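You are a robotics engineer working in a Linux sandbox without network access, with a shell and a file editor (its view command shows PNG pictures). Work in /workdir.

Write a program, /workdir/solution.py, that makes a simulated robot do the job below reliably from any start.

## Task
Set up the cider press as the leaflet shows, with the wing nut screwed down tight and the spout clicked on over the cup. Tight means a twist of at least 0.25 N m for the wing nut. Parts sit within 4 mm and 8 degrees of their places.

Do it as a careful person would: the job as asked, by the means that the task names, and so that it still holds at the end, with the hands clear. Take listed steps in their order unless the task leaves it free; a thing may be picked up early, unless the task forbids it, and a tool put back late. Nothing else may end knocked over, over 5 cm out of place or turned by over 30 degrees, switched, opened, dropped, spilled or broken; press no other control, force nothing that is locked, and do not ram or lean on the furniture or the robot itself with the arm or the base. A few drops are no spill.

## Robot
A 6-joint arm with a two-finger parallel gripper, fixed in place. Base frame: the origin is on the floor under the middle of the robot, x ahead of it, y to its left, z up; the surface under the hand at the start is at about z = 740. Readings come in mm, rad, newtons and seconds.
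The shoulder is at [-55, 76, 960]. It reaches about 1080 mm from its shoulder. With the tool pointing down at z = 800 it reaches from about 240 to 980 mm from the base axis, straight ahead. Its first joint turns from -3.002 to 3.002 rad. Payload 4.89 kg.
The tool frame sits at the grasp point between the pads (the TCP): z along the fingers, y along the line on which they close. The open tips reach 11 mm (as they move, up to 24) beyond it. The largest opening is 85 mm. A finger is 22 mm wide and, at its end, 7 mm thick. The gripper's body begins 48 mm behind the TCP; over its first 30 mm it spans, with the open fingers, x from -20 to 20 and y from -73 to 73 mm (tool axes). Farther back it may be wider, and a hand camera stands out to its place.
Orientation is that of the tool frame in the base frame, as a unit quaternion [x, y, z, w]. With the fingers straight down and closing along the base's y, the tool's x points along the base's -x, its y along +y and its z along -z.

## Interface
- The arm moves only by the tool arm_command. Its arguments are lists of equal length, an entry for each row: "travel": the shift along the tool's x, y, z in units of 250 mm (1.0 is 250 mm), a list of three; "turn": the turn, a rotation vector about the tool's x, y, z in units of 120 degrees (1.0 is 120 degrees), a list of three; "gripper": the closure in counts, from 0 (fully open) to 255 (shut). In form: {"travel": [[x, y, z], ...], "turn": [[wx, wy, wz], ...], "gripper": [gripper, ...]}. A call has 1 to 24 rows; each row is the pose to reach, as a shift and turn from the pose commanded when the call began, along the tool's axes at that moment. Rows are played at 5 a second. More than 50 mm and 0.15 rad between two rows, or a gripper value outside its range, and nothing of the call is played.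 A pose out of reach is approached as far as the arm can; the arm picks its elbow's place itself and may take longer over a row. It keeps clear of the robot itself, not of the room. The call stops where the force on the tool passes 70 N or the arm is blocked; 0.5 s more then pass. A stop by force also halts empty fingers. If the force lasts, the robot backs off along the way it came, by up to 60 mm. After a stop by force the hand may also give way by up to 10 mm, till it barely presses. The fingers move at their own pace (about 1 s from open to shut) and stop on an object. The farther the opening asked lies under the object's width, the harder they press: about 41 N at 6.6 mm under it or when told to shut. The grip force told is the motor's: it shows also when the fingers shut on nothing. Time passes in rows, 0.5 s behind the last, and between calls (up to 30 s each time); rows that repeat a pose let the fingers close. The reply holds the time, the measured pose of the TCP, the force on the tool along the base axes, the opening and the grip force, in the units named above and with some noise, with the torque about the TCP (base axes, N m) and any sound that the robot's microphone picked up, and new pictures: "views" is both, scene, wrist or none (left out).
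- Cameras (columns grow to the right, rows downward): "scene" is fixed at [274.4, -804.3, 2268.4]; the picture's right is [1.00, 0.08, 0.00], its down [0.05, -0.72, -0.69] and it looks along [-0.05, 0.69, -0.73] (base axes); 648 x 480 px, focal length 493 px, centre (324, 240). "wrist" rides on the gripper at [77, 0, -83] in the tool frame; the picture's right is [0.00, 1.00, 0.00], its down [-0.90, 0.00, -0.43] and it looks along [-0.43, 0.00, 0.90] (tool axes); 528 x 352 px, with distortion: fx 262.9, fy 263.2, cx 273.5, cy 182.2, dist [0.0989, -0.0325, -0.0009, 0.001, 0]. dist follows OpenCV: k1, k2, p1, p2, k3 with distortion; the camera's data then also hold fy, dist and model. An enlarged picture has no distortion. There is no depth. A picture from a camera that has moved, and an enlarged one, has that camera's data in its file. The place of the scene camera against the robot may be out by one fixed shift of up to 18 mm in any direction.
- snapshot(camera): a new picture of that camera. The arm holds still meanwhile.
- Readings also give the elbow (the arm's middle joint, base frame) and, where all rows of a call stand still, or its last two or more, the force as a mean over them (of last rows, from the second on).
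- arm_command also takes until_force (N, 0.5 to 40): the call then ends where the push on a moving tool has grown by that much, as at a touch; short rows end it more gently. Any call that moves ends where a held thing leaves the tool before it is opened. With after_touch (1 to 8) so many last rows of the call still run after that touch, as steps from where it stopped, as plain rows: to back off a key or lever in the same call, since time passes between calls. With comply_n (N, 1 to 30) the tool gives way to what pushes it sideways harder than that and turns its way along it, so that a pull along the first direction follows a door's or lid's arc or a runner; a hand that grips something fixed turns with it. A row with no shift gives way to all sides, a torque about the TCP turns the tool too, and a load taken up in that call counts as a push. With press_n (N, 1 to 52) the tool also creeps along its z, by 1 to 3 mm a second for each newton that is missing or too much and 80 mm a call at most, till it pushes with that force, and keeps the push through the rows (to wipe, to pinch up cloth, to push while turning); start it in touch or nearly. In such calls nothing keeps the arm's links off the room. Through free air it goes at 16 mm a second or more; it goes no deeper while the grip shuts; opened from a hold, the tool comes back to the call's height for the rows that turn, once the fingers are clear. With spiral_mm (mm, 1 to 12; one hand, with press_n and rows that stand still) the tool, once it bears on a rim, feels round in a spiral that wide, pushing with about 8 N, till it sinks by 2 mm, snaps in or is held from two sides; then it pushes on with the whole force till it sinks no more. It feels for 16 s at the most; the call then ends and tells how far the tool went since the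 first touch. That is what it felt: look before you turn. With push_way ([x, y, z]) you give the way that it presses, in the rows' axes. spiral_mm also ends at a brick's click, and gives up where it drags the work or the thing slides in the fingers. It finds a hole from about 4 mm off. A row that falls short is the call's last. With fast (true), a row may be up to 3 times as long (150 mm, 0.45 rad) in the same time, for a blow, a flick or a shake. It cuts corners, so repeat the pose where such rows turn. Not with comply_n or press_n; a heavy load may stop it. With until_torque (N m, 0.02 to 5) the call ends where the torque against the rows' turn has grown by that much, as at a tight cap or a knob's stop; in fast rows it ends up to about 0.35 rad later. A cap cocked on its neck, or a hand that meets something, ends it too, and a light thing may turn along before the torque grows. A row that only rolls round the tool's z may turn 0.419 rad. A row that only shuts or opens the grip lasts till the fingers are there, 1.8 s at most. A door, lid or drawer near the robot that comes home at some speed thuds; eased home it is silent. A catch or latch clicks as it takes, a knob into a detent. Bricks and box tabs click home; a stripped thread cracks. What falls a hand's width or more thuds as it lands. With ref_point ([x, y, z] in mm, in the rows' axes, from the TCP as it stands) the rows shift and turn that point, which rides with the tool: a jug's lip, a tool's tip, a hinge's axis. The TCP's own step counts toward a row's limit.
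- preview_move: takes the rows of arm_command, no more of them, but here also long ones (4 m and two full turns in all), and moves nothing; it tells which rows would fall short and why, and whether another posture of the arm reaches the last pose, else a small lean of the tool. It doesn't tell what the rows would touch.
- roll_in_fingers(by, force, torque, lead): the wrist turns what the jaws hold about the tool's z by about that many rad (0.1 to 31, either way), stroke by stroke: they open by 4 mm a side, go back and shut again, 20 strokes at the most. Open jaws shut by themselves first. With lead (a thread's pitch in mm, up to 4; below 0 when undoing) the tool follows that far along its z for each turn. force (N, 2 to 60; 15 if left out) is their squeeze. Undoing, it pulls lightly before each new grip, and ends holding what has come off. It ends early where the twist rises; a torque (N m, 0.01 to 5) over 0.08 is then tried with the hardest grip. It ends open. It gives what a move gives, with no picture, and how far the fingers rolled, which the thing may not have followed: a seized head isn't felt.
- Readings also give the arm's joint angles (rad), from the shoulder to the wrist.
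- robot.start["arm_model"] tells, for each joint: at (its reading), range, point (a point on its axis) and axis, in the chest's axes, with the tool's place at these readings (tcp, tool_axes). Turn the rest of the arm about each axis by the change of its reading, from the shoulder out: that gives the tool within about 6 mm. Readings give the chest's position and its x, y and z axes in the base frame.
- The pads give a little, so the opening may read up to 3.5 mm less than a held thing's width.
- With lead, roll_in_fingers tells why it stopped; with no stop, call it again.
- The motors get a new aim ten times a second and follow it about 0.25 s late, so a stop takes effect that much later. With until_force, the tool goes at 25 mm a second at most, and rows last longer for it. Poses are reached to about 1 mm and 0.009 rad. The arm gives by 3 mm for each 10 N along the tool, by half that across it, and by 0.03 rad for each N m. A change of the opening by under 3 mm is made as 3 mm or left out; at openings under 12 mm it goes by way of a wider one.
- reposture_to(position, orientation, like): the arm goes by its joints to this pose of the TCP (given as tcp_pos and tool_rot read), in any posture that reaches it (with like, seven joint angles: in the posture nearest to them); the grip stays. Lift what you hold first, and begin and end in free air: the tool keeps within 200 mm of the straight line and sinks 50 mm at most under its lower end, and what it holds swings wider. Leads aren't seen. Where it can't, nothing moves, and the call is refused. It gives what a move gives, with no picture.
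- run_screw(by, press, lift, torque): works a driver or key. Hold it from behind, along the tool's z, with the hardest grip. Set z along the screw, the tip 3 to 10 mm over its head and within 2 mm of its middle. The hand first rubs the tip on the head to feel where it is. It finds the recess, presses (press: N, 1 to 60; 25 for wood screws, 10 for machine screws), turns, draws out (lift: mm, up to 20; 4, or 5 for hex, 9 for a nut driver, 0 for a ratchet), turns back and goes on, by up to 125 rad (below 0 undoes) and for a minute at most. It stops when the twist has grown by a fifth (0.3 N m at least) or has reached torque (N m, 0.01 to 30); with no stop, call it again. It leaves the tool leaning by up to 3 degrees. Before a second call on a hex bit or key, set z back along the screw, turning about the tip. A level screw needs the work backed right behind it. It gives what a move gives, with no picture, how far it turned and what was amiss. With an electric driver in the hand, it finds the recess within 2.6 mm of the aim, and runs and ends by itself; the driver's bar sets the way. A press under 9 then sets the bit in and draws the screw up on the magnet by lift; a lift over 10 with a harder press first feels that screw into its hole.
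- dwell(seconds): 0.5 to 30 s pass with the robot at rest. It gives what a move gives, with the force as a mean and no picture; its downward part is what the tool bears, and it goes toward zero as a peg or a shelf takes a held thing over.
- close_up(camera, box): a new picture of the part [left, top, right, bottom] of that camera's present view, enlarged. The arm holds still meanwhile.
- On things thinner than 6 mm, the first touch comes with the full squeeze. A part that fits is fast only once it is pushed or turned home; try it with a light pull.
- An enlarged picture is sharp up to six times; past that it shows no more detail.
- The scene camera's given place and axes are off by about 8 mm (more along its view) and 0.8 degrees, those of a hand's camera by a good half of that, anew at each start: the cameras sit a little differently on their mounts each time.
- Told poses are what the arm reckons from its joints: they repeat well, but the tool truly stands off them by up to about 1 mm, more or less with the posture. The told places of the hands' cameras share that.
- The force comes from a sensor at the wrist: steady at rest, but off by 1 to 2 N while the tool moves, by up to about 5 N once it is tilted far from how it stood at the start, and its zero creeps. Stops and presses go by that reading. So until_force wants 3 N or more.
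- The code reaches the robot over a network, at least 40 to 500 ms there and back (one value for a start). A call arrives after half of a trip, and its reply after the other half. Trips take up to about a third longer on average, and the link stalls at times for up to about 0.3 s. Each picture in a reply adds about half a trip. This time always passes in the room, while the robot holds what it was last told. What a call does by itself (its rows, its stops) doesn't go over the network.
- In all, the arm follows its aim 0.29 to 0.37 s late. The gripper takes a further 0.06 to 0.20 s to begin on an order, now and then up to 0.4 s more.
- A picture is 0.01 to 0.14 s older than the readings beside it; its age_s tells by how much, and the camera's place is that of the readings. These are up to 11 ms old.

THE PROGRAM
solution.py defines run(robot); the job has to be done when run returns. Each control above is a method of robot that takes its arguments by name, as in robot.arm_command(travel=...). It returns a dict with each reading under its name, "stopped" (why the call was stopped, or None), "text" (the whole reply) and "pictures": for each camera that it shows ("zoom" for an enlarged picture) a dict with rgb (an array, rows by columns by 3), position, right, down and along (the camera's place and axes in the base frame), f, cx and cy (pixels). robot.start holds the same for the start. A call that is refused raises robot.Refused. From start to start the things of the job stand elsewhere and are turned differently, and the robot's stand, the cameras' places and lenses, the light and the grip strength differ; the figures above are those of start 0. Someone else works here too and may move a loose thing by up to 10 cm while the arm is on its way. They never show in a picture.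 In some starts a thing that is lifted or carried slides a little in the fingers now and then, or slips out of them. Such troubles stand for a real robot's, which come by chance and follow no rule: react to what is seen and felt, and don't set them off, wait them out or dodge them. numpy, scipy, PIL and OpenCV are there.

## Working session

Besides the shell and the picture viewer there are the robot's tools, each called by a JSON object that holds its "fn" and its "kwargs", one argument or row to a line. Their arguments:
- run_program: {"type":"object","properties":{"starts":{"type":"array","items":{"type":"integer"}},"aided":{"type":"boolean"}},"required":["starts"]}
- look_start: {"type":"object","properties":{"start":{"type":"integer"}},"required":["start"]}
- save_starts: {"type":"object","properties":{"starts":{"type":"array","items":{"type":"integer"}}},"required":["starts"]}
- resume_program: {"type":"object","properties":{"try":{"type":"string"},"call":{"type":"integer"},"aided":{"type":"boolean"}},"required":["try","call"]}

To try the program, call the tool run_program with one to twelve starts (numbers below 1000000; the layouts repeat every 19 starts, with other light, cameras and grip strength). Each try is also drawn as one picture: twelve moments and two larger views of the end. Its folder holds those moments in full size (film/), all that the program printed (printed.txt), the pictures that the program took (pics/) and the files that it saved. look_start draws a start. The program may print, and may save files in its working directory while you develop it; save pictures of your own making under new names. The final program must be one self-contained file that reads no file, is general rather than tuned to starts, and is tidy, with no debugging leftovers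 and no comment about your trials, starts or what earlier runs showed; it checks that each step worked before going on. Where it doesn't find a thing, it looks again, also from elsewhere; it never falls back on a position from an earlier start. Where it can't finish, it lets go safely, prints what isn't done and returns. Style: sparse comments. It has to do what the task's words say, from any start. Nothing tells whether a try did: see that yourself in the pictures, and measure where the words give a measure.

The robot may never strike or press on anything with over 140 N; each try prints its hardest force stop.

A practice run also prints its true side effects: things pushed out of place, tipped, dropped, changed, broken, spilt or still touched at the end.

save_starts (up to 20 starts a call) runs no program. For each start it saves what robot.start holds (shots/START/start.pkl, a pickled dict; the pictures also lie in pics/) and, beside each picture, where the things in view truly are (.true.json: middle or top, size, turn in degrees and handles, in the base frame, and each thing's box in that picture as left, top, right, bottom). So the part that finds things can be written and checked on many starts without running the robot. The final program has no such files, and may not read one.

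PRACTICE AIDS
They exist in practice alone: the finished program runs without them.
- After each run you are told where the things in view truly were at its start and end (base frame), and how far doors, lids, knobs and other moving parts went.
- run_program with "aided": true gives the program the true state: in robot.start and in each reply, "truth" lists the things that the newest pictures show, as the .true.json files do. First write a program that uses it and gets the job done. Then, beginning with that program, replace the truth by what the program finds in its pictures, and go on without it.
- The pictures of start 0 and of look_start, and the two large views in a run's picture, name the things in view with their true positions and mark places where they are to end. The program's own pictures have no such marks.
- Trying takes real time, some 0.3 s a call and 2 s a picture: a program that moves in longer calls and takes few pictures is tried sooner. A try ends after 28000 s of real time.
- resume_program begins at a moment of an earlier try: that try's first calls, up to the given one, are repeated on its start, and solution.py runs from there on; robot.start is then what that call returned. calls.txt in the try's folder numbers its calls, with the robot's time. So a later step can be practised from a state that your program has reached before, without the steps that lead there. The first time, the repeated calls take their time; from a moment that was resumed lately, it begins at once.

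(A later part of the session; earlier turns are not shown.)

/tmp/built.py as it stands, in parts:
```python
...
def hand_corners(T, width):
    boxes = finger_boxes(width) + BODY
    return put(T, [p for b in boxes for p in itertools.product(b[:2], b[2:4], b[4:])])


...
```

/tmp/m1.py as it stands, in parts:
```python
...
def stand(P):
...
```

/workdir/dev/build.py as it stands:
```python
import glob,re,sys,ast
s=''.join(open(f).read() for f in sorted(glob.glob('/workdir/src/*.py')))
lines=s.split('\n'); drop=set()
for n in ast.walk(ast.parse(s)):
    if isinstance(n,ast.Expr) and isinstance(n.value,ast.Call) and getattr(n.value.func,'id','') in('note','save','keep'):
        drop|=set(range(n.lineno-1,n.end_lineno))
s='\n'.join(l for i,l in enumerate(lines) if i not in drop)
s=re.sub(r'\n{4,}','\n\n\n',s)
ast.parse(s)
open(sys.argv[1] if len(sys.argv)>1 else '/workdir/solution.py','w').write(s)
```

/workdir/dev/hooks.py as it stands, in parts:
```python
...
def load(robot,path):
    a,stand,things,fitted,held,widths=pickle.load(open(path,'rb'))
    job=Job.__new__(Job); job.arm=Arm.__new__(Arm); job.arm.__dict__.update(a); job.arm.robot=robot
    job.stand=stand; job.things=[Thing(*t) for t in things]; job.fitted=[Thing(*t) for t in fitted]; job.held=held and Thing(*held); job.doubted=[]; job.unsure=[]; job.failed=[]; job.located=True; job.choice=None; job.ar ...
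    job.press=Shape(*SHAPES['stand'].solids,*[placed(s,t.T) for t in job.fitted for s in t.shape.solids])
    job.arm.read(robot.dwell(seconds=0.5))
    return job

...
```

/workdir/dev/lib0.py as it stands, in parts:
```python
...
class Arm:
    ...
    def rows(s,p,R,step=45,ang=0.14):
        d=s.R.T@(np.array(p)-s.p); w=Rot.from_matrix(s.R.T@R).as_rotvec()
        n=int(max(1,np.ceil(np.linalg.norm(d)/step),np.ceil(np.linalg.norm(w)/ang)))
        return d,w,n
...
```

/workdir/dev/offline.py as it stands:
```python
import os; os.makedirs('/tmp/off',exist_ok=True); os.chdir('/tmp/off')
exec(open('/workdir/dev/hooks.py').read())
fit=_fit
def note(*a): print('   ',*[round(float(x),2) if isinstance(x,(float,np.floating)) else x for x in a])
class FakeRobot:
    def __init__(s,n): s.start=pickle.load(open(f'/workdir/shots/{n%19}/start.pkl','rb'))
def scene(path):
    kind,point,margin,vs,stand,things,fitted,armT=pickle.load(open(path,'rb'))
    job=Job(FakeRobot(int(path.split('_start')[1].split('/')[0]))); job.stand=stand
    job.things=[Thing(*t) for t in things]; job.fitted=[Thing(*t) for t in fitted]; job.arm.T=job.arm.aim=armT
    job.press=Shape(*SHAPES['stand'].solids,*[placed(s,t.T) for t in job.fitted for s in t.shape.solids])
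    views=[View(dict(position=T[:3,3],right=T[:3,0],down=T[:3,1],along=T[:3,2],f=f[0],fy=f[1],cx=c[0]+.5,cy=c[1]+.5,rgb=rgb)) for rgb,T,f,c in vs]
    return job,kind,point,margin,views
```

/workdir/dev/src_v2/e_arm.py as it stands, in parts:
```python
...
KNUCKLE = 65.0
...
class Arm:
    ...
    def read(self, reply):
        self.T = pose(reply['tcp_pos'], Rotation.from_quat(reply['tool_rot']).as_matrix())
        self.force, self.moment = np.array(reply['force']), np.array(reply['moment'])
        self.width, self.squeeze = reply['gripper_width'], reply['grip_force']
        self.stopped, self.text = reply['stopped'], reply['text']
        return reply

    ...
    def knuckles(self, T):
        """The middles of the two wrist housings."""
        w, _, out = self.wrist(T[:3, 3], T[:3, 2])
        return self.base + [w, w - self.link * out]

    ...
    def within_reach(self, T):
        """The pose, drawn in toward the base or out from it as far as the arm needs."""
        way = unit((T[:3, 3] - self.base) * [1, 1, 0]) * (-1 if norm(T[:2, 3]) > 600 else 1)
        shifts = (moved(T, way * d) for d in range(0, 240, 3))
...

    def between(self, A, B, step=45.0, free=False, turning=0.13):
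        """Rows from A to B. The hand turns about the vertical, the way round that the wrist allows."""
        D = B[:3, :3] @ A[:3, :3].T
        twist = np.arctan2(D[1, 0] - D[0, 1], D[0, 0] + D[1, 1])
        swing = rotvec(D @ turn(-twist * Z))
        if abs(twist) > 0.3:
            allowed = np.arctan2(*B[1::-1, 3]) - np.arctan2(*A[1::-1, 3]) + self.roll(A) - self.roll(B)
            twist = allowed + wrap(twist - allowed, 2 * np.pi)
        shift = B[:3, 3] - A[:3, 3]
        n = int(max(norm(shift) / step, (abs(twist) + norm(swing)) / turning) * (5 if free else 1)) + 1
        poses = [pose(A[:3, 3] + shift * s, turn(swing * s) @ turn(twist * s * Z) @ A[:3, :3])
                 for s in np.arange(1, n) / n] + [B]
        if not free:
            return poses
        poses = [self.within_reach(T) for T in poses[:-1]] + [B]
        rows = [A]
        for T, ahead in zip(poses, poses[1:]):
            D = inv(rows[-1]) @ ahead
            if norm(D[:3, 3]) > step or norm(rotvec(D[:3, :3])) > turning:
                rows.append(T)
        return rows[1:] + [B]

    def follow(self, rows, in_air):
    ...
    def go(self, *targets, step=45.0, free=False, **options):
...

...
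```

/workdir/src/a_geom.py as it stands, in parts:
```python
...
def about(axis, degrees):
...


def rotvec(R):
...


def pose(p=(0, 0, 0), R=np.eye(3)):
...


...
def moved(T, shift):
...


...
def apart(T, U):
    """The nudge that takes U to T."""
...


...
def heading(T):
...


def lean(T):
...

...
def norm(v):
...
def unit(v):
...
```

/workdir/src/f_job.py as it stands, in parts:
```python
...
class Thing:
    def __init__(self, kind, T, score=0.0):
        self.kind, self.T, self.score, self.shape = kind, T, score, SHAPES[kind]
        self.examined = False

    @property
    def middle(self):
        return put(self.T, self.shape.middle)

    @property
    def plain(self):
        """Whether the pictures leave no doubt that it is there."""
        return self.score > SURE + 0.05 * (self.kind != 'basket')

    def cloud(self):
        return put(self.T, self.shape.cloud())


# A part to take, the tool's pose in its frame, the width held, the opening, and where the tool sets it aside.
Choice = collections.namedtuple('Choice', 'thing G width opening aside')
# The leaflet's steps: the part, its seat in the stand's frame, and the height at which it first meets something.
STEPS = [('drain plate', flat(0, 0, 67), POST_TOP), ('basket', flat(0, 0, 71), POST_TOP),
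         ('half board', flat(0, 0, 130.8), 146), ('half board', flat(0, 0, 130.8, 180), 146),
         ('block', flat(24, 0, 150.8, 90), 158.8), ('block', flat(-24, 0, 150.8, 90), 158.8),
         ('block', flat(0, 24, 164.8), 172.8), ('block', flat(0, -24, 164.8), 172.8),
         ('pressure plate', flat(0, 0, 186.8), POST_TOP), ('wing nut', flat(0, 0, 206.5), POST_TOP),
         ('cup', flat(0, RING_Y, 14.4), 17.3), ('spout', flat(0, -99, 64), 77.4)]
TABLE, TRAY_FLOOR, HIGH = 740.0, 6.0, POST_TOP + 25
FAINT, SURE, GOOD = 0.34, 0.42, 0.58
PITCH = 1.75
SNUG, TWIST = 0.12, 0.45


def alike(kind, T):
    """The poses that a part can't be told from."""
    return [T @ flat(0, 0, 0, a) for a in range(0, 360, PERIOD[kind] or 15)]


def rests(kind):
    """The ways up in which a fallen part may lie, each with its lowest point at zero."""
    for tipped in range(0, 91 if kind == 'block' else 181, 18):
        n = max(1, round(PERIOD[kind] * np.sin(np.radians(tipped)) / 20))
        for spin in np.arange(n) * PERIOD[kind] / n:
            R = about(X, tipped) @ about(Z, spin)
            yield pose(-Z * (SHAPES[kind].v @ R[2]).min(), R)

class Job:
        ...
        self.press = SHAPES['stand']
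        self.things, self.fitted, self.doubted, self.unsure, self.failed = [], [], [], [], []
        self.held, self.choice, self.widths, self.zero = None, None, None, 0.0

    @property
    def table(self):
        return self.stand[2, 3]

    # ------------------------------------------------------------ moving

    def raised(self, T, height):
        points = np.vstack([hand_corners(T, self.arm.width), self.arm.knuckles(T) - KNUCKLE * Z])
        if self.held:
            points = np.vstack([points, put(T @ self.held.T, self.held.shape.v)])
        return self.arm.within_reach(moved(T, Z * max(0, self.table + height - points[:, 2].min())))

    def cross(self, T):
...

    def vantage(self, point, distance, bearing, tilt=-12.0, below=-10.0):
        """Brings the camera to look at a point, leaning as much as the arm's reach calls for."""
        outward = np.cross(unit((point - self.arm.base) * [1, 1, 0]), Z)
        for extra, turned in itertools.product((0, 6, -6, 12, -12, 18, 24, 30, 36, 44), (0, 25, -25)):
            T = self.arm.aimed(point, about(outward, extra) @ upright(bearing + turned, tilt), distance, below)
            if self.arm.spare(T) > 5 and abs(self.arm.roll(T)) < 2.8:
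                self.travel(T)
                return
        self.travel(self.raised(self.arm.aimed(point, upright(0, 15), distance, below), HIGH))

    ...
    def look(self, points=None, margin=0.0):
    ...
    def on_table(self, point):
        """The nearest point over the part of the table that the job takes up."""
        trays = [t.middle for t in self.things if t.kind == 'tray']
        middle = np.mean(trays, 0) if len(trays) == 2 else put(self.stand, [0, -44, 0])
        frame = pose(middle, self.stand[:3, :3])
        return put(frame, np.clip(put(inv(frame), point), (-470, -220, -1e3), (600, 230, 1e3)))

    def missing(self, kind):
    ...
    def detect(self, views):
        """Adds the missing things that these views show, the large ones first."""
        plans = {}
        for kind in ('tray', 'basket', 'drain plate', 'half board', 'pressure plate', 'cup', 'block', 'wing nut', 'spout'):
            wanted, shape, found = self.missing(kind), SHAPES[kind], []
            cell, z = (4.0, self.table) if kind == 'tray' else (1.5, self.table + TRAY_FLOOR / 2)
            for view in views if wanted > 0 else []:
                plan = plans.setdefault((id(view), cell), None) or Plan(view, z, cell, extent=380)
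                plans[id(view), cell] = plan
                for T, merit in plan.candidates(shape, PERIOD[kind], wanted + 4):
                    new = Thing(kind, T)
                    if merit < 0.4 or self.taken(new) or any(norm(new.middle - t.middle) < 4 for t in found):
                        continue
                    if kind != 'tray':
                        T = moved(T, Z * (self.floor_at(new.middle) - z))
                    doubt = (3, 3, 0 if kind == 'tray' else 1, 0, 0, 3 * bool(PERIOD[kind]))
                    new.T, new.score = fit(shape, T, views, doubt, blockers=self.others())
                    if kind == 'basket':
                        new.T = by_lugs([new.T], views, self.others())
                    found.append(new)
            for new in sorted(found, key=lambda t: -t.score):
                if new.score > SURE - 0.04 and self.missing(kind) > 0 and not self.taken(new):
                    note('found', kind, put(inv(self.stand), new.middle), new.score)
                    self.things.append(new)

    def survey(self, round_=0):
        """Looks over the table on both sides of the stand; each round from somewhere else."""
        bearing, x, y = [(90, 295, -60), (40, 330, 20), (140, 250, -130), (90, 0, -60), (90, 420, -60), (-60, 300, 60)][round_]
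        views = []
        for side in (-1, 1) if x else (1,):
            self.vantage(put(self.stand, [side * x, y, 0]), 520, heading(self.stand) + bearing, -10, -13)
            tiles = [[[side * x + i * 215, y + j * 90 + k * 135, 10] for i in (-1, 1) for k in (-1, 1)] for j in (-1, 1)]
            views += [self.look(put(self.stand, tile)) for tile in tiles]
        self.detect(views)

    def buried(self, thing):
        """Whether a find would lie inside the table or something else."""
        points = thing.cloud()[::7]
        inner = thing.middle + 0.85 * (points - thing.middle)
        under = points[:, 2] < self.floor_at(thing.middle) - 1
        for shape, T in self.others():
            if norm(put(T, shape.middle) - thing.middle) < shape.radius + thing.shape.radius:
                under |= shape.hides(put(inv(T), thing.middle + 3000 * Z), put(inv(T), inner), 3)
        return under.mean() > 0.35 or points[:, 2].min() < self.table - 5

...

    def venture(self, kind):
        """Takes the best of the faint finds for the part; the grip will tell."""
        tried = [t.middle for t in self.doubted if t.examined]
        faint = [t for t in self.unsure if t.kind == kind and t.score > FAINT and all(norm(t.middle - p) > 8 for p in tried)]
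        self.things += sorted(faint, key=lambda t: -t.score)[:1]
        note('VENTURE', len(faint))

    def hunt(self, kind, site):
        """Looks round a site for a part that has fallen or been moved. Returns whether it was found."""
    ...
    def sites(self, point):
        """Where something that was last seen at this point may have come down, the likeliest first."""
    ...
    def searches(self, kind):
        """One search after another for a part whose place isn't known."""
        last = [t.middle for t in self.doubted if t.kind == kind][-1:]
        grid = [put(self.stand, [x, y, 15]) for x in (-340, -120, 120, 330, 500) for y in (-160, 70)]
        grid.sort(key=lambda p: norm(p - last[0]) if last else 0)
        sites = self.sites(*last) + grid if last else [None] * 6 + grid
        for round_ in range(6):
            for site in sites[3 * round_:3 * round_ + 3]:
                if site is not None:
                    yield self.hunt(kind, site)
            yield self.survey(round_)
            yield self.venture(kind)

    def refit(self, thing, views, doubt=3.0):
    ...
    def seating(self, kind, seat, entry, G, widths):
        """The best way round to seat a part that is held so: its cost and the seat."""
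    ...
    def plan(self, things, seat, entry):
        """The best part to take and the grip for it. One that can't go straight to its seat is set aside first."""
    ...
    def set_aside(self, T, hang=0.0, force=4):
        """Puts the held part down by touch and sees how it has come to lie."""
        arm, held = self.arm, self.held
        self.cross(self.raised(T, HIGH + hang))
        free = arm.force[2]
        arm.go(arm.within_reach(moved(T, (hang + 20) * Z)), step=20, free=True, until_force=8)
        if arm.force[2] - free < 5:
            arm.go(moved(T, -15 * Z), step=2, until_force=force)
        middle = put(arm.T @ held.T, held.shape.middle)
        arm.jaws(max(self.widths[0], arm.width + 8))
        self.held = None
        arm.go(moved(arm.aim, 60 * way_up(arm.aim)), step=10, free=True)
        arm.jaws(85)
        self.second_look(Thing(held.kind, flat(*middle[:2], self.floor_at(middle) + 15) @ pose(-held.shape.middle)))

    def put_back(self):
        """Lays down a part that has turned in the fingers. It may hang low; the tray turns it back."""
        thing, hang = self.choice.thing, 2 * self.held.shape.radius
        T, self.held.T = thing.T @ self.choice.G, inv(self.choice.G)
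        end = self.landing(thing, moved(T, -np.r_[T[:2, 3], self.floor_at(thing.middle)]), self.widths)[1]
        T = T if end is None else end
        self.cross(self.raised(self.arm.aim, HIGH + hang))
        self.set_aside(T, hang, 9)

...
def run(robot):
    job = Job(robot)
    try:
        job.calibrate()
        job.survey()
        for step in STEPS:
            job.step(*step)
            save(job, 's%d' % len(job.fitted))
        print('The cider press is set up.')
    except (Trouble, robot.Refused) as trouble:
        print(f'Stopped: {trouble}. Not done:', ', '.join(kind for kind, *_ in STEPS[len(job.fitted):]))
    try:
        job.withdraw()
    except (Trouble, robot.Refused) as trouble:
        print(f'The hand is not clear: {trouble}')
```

View /tmp/s.png

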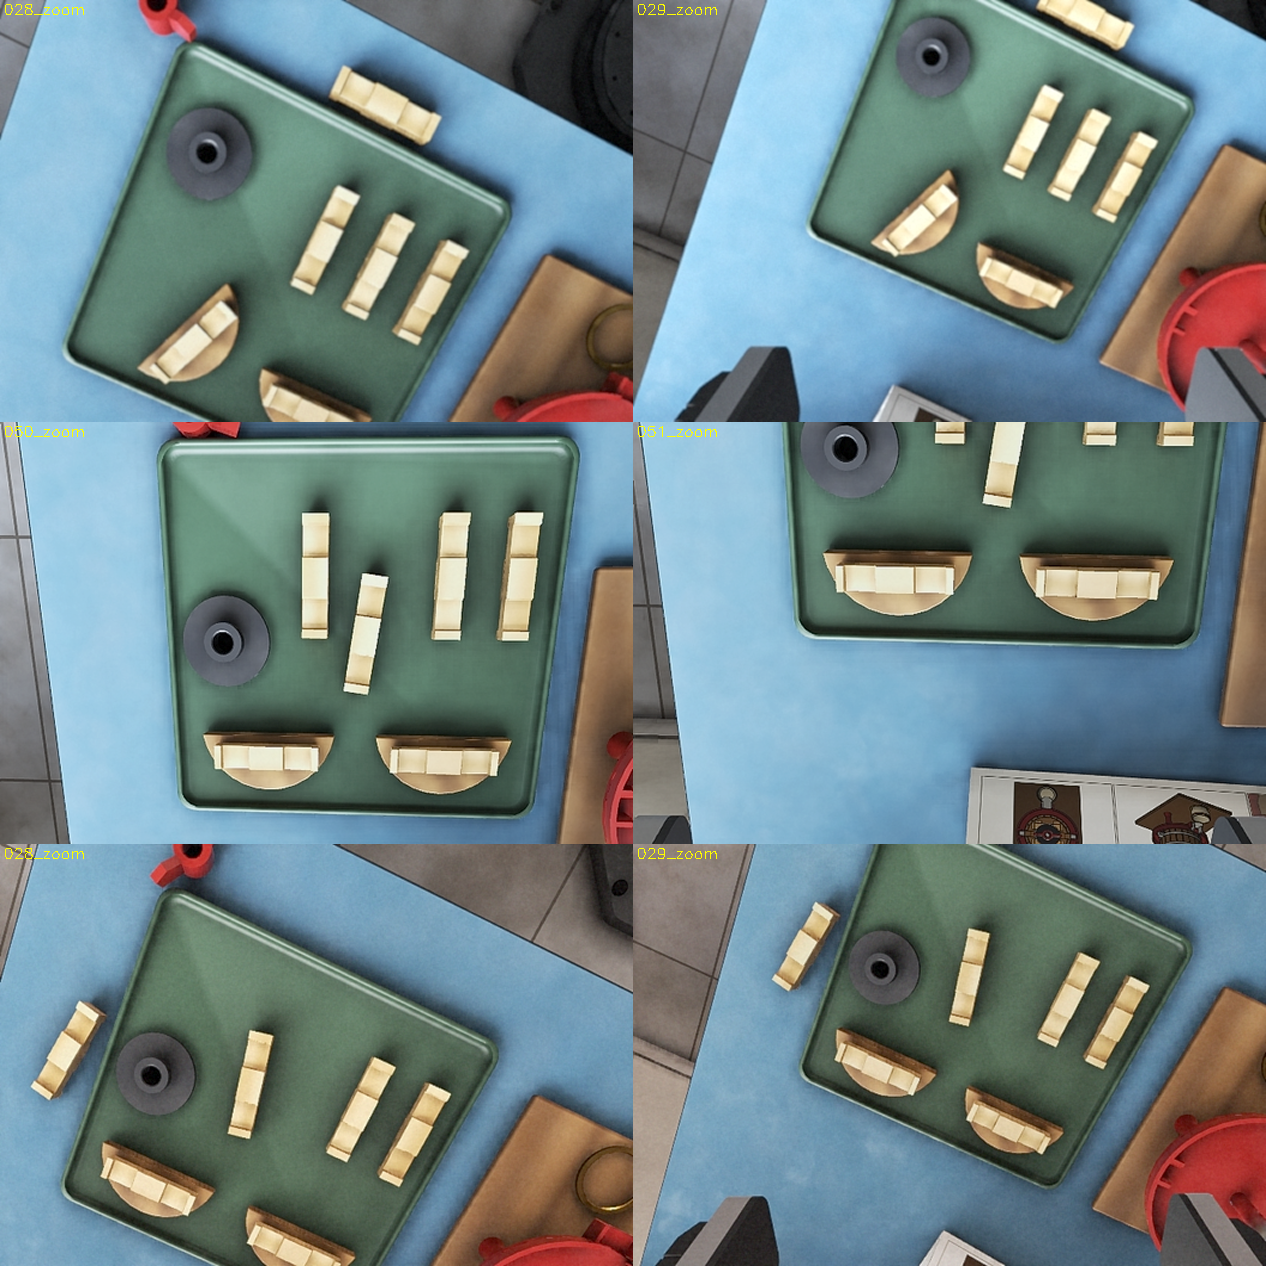

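```bash
cd /workdir; python3 - <<'E'
p='/workdir/src/f_job.py'; s=open(p).read()
def rep(a,b,n=1):
    global s
    assert s.count(a)==n,(a,s.count(a))
    s=s.replace(a,b)
old=s[s.index("    # ------------------------------------------------------------ moving"):s.index("    def vantage(")]
new='''    @property
    def bench(self):
        """The frame of the working area: midway between the trays, turned like the stand."""
        trays = [t.T[:3, 3] for t in self.things if t.kind == 'tray']
        return pose(np.mean(trays, 0) if len(trays) == 2 else put(self.stand, [0, -44, 0]), self.stand[:3, :3])

    # ------------------------------------------------------------ moving

    def bulk(self, T):
        """Points that enclose the hand, the wrist and the held part at this pose."""
        points = [hand_corners(T, self.arm.width), *[self.arm.knuckles(T) + KNUCKLE * (way - Z) for way in (X, -X, Y, -Y)]]
        if self.held:
            points.append(put(T @ self.held.T, self.held.shape.v))
        return np.vstack(points)

    def raised(self, T, height):
        return self.arm.within_reach(moved(T, Z * max(0, (self.table + height - self.bulk(T)[:, 2]).max())))

    def over(self, T, hang=0.0):
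        """The pose at the height for crossing the table. A part is carried low, except near the press,
        which may have been shifted, and near what stands round the working area."""
        if not self.held:
            return self.raised(T, HIGH)
        low = 25 + max([46 + 40 * self.missing('basket')] + [t.cloud()[:, 2].max() - self.table for t in self.things])
        for _ in range(2):
            points = self.bulk(T)
            x, y, _ = put(inv(self.bench), points).T
            free = np.min([norm(points[:, :2] - self.stand[:2, 3]) - 150, x - AREA[0, 0], AREA[1, 0] - x, AREA[1, 1] - y], 0)
            T = self.raised(T, hang + np.clip(HIGH - 2.5 * free, low, HIGH))
        return T

    def cross(self, T, hang=0.0):
        """Up and across to over T, if need be by way of an upright hand. Returns whether it got there."""
        arm, T = self.arm, self.over(T, hang)
        step = 22 if self.held else 45
        for target in (T, None, T):
            level = about(unit(np.cross(Z, arm.aim[:3, 2])), 180 - lean(arm.aim)) @ arm.aim[:3, :3]
            start = self.over(arm.aim, hang)
            end = self.raised(pose(arm.aim[:3, 3], level), HIGH + hang) if target is None else target
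            across = arm.between(start, end, 2.9 * step, turning=0.37)[:-1]
            if self.held:
                across = [moved(U, Z * (min(start[2, 3], end[2, 3]) - U[2, 3])) for U in across]
            arm.go(self.raised(arm.aim, 70 if self.held else 90), start, *[self.over(U, hang) for U in across], end,
                   step=step, free=True)
            if norm(apart(T, arm.T) * [1, 1, 1, 50, 50, 50]) < 6:
                return True
            note('NOT THERE', arm.text[-300:])
        return False

    def travel(self, T):
        """Across to T and down to it by touch. Returns whether the way was free."""
        arm = self.arm
        d = apart(T, arm.aim)
        if (norm(d[:2]) > 12 or norm(d[3:]) > 0.15) and not self.cross(T):
            return False
        if norm(apart(T, arm.aim)[:3]) < 1 or arm.go(self.raised(T, 90), T, step=20, free=True, until_force=10):
            return True
        note('STOPPED', arm.text)
        arm.go(self.raised(arm.aim, 90), self.raised(arm.aim, HIGH), free=True)
        return False

'''
s=s.replace(old,new)
rep('''        trays = [t.middle for t in self.things if t.kind == 'tray']
        middle = np.mean(trays, 0) if len(trays) == 2 else put(self.stand, [0, -44, 0])
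        frame = pose(middle, self.stand[:3, :3])
        return put(frame, np.clip(put(inv(frame), point), (-470, -220, -1e3), (600, 230, 1e3)))
''','''        return put(self.bench, np.clip(put(inv(self.bench), point), *AREA))
''')
rep('''TABLE, TRAY_FLOOR, HIGH = 740.0, 6.0, POST_TOP + 25
''','''TABLE, TRAY_FLOOR, HIGH = 740.0, 6.0, POST_TOP + 25
AREA = np.array([(-470, -220, -1e3), (600, 230, 1e3)])
LOOSE = ('tray', 'basket', 'drain plate', 'half board', 'pressure plate', 'cup', 'block', 'wing nut', 'spout')
''')
rep('''        for kind in ('tray', 'basket', 'drain plate', 'half board', 'pressure plate', 'cup', 'block', 'wing nut', 'spout'):
            wanted, shape, found = self.missing(kind), SHAPES[kind], []
''','''        for kind in LOOSE:
            found = [t for t in self.things if t.kind == kind and not t.plain and not t.examined]
            self.things = [t for t in self.things if t not in found]
            wanted, shape = self.missing(kind), SHAPES[kind]
''')
rep('''        """Adds the missing things that these views show, the large ones first."""''','''        """Adds the missing things that these views show, the large ones first; better finds replace doubtful ones."""''')
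rep("return self.score > SURE + 0.05 * (self.kind != 'basket')","return self.score > SURE + 0.05 * (self.kind not in ('basket', 'tray'))")
old=s[s.index("    def survey(self, round_=0):"):s.index("    def buried(")]
new='''    def survey(self, round_):
        """Looks over the table on both sides of the stand; each round from somewhere else."""
        bearing, x = [(90, 300), (45, 330), (135, 270), (90, 0), (90, 420), (-60, 300)][round_]
        views = []
        for side, y in ((-1, 80), (-1, -100), (1, -100), (1, 80))[:4 if x else 2]:
            self.vantage(put(self.bench, [side * x, y, 0]), 500, heading(self.stand) + bearing, -10, -6)
            views.append(self.look(put(self.bench, [[side * x + i * 215, y + k * 140, 10] for i in (-1, 1) for k in (-1, 1)])))
        self.detect(views)

    def take_stock(self):
        for round_ in range(3):
            self.survey(round_)
            if all(t.plain for t in self.things) and not any(map(self.missing, LOOSE)):
                return

'''
s=s.replace(old,new)
rep('''    def venture(self, kind):
''','''    def venture(self, kind, least):
''')
rep("t.kind == kind and t.score > FAINT and all(","t.kind == kind and t.score > least and all(")
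rep('''        grid = [put(self.stand, [x, y, 15]) for x in (-340, -120, 120, 330, 500) for y in (-160, 70)]
''','''        grid = [put(self.bench, [x, y, 15]) for x in (-340, -120, 120, 330, 500) for y in (-115, 115)]
''')
rep('''        sites = self.sites(*last) + grid if last else [None] * 6 + grid
        for round_ in range(6):
            for site in sites[3 * round_:3 * round_ + 3]:
                if site is not None:
                    yield self.hunt(kind, site)
            yield self.survey(round_)
            yield self.venture(kind)
''','''        sites = (self.sites(*last) if last else []) + grid
        for round_ in range(6):
            yield self.survey(round_)
            for site in sites[3 * round_:3 * round_ + 3]:
                yield self.hunt(kind, site)
            yield self.venture(kind, max(FAINT, SURE - 0.02 * (round_ + 1)))
''')
rep("        self.cross(self.raised(T, HIGH + hang))\n","        self.cross(T, hang)\n")
rep("        self.cross(self.raised(self.arm.aim, HIGH + hang))\n","")
rep("        job.survey()\n","        job.take_stock()\n")
rep('''    except (Trouble, robot.Refused) as trouble:
        print(f'Stopped''','''    except (Trouble, robot.Refused) as trouble:
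        print(f'Stopped''')
open(p,'w').write(s)
p='/workdir/src/e_arm.py'; s=open(p).read()
rep("        return rows[1:] + [B]\n","        return [T for ends in zip(rows, rows[1:] + [B]) for T in self.between(*ends, step + 1, turning=turning + 0.005)]\n")
open(p,'w').write(s)
E
cat > /tmp/tp.py <<'E'
exec(open('/workdir/dev/offline.py').read())
import time
class R(FakeRobot):
    def dwell(s,**k): return s.start
for name,n,kind,i in (('s9',70,'wing nut',9),('s1',70,'basket',1),('s4',70,'block',4),('s11',70,'spout',11),('s2',70,'half board',2)):
    job=load(R(n),f'/workdir/runs/033_start{n}/{name}.pkl'); arm=job.arm
    k,seat,entry=STEPS[i]
    arm.T=arm.aim
    c=job.plan([t for t in job.things if t.kind==kind],seat,entry)
    job.things.remove(c.thing); job.held=Thing(kind,inv(c.G)); arm.width=c.width
    arm.aim=arm.T=moved(c.thing.T@c.G,40*Z)
    seat=job.seating(kind,seat,entry,c.G,(c.opening,c.width))[1]
    T=moved(job.stand@seat@c.G,(entry-seat[2,3]+14)*Z)
    def play(poses,**o):
        last=arm.aim; out=[]; mx=0; mr=0
        for P in poses:
            D=inv(last)@P; mx=max(mx,norm(D[:3,3])); mr=max(mr,norm(rotvec(D[:3,:3]))); last=P
            out.append(put(inv(job.stand)@P@job.held.T,job.held.shape.middle).astype(int).tolist())
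        print(kind,len(poses),round(mx),round(mr,3),out[::2]); arm.aim=arm.T=poses[-1]; return True
    arm.play=play
    t0=time.time(); print(job.cross(T),time.time()-t0)
E
python3 /tmp/tp.py
```

```text
    plan wing nut 2.12
wing nut 29 22 0.108 [[286, -204, 75], [286, -204, 85], [252, -180, 85], [228, -162, 90], [204, -145, 97], [189, -134, 136], [173, -123, 175], [163, -115, 203], [140, -99, 236], [122, -86, 262], [88, -62, 262], [64, -45, 262], [40, -28, 262], [6, -4, 262], [0, 0, 262]]
True 0.03423118591308594
    plan basket 0.87
basket 27 22 0.0 [[-330, 11, 103], [-330, 11, 119], [-295, 10, 143], [-275, 9, 158], [-257, 8, 198], [-239, 8, 238], [-221, 7, 279], [-198, 6, 284], [-165, 5, 285], [-122, 4, 285], [-88, 3, 285], [-55, 1, 285], [-12, 0, 285], [0, 0, 285]]
True 0.03197741508483887
    plan block 0.93
block 26 22 0.0 [[307, -88, 77], [307, -88, 82], [267, -76, 82], [246, -69, 97], [218, -60, 128], [204, -56, 155], [186, -51, 194], [169, -45, 234], [145, -38, 249], [118, -29, 259], [79, -17, 259], [51, -8, 259], [23, 0, 259]]
True 0.029798507690429688
    plan spout 2.19
spout 32 22 0.125 [[-341, -87, 78], [-341, -87, 83], [-316, -88, 83], [-292, -89, 83], [-269, -90, 83], [-243, -91, 114], [-219, -92, 137], [-195, -92, 157], [-173, -92, 195], [-157, -93, 221], [-129, -93, 249], [-104, -94, 260], [-79, -94, 260], [-51, -96, 260], [-25, -97, 260], [0, -98, 260]]
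True 0.04148697853088379
    plan half board 0.63
half board 23 22 0.0 [[207, 47, 79], [207, 47, 105], [207, 47, 148], [207, 47, 191], [207, 47, 234], [187, 46, 250], [155, 43, 262], [112, 39, 262], [82, 37, 262], [51, 34, 262], [8, 31, 262], [0, 30, 262]]
True 0.02582550048828125
```

```bash
cd /workdir; python3 - <<'E'
p='/workdir/src/f_job.py'; s=open(p).read()
s=s.replace('''    except (Trouble, robot.Refused) as trouble:
        print(f'Stopped''','''    except Exception as trouble:
        note('TRACE', traceback.format_exc())
        print(f'Stopped''').replace('''    except (Trouble, robot.Refused) as trouble:
        print(f'The hand''','''    except robot.Refused as trouble:
        print(f'The hand''')
open(p,'w').write(s)
E
sed -i '1s/.*/import glob,json,pickle,time,os,traceback/' dev/hooks.py; tail -n 22 src/f_job.py; python3 dev/build.py /tmp/built.py && echo ok
```

```text
                arm.go(moved(arm.aim, -250 * Z), step=4, until_force=5)
        if self.held:
            self.let_go(20)
        arm.go(self.raised(arm.aim, 90), self.raised(arm.aim, POST_TOP + 80), free=True)


def run(robot):
    job = Job(robot)
    try:
        job.calibrate()
        job.take_stock()
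        for step in STEPS:
            job.step(*step)
            save(job, 's%d' % len(job.fitted))
        print('The cider press is set up.')
    except Exception as trouble:
        note('TRACE', traceback.format_exc())
        print(f'Stopped: {trouble}. Not done:', ', '.join(kind for kind, *_ in STEPS[len(job.fitted):]))
    try:
        job.withdraw()
    except robot.Refused as trouble:
        print(f'The hand is not clear: {trouble}')
ok
```

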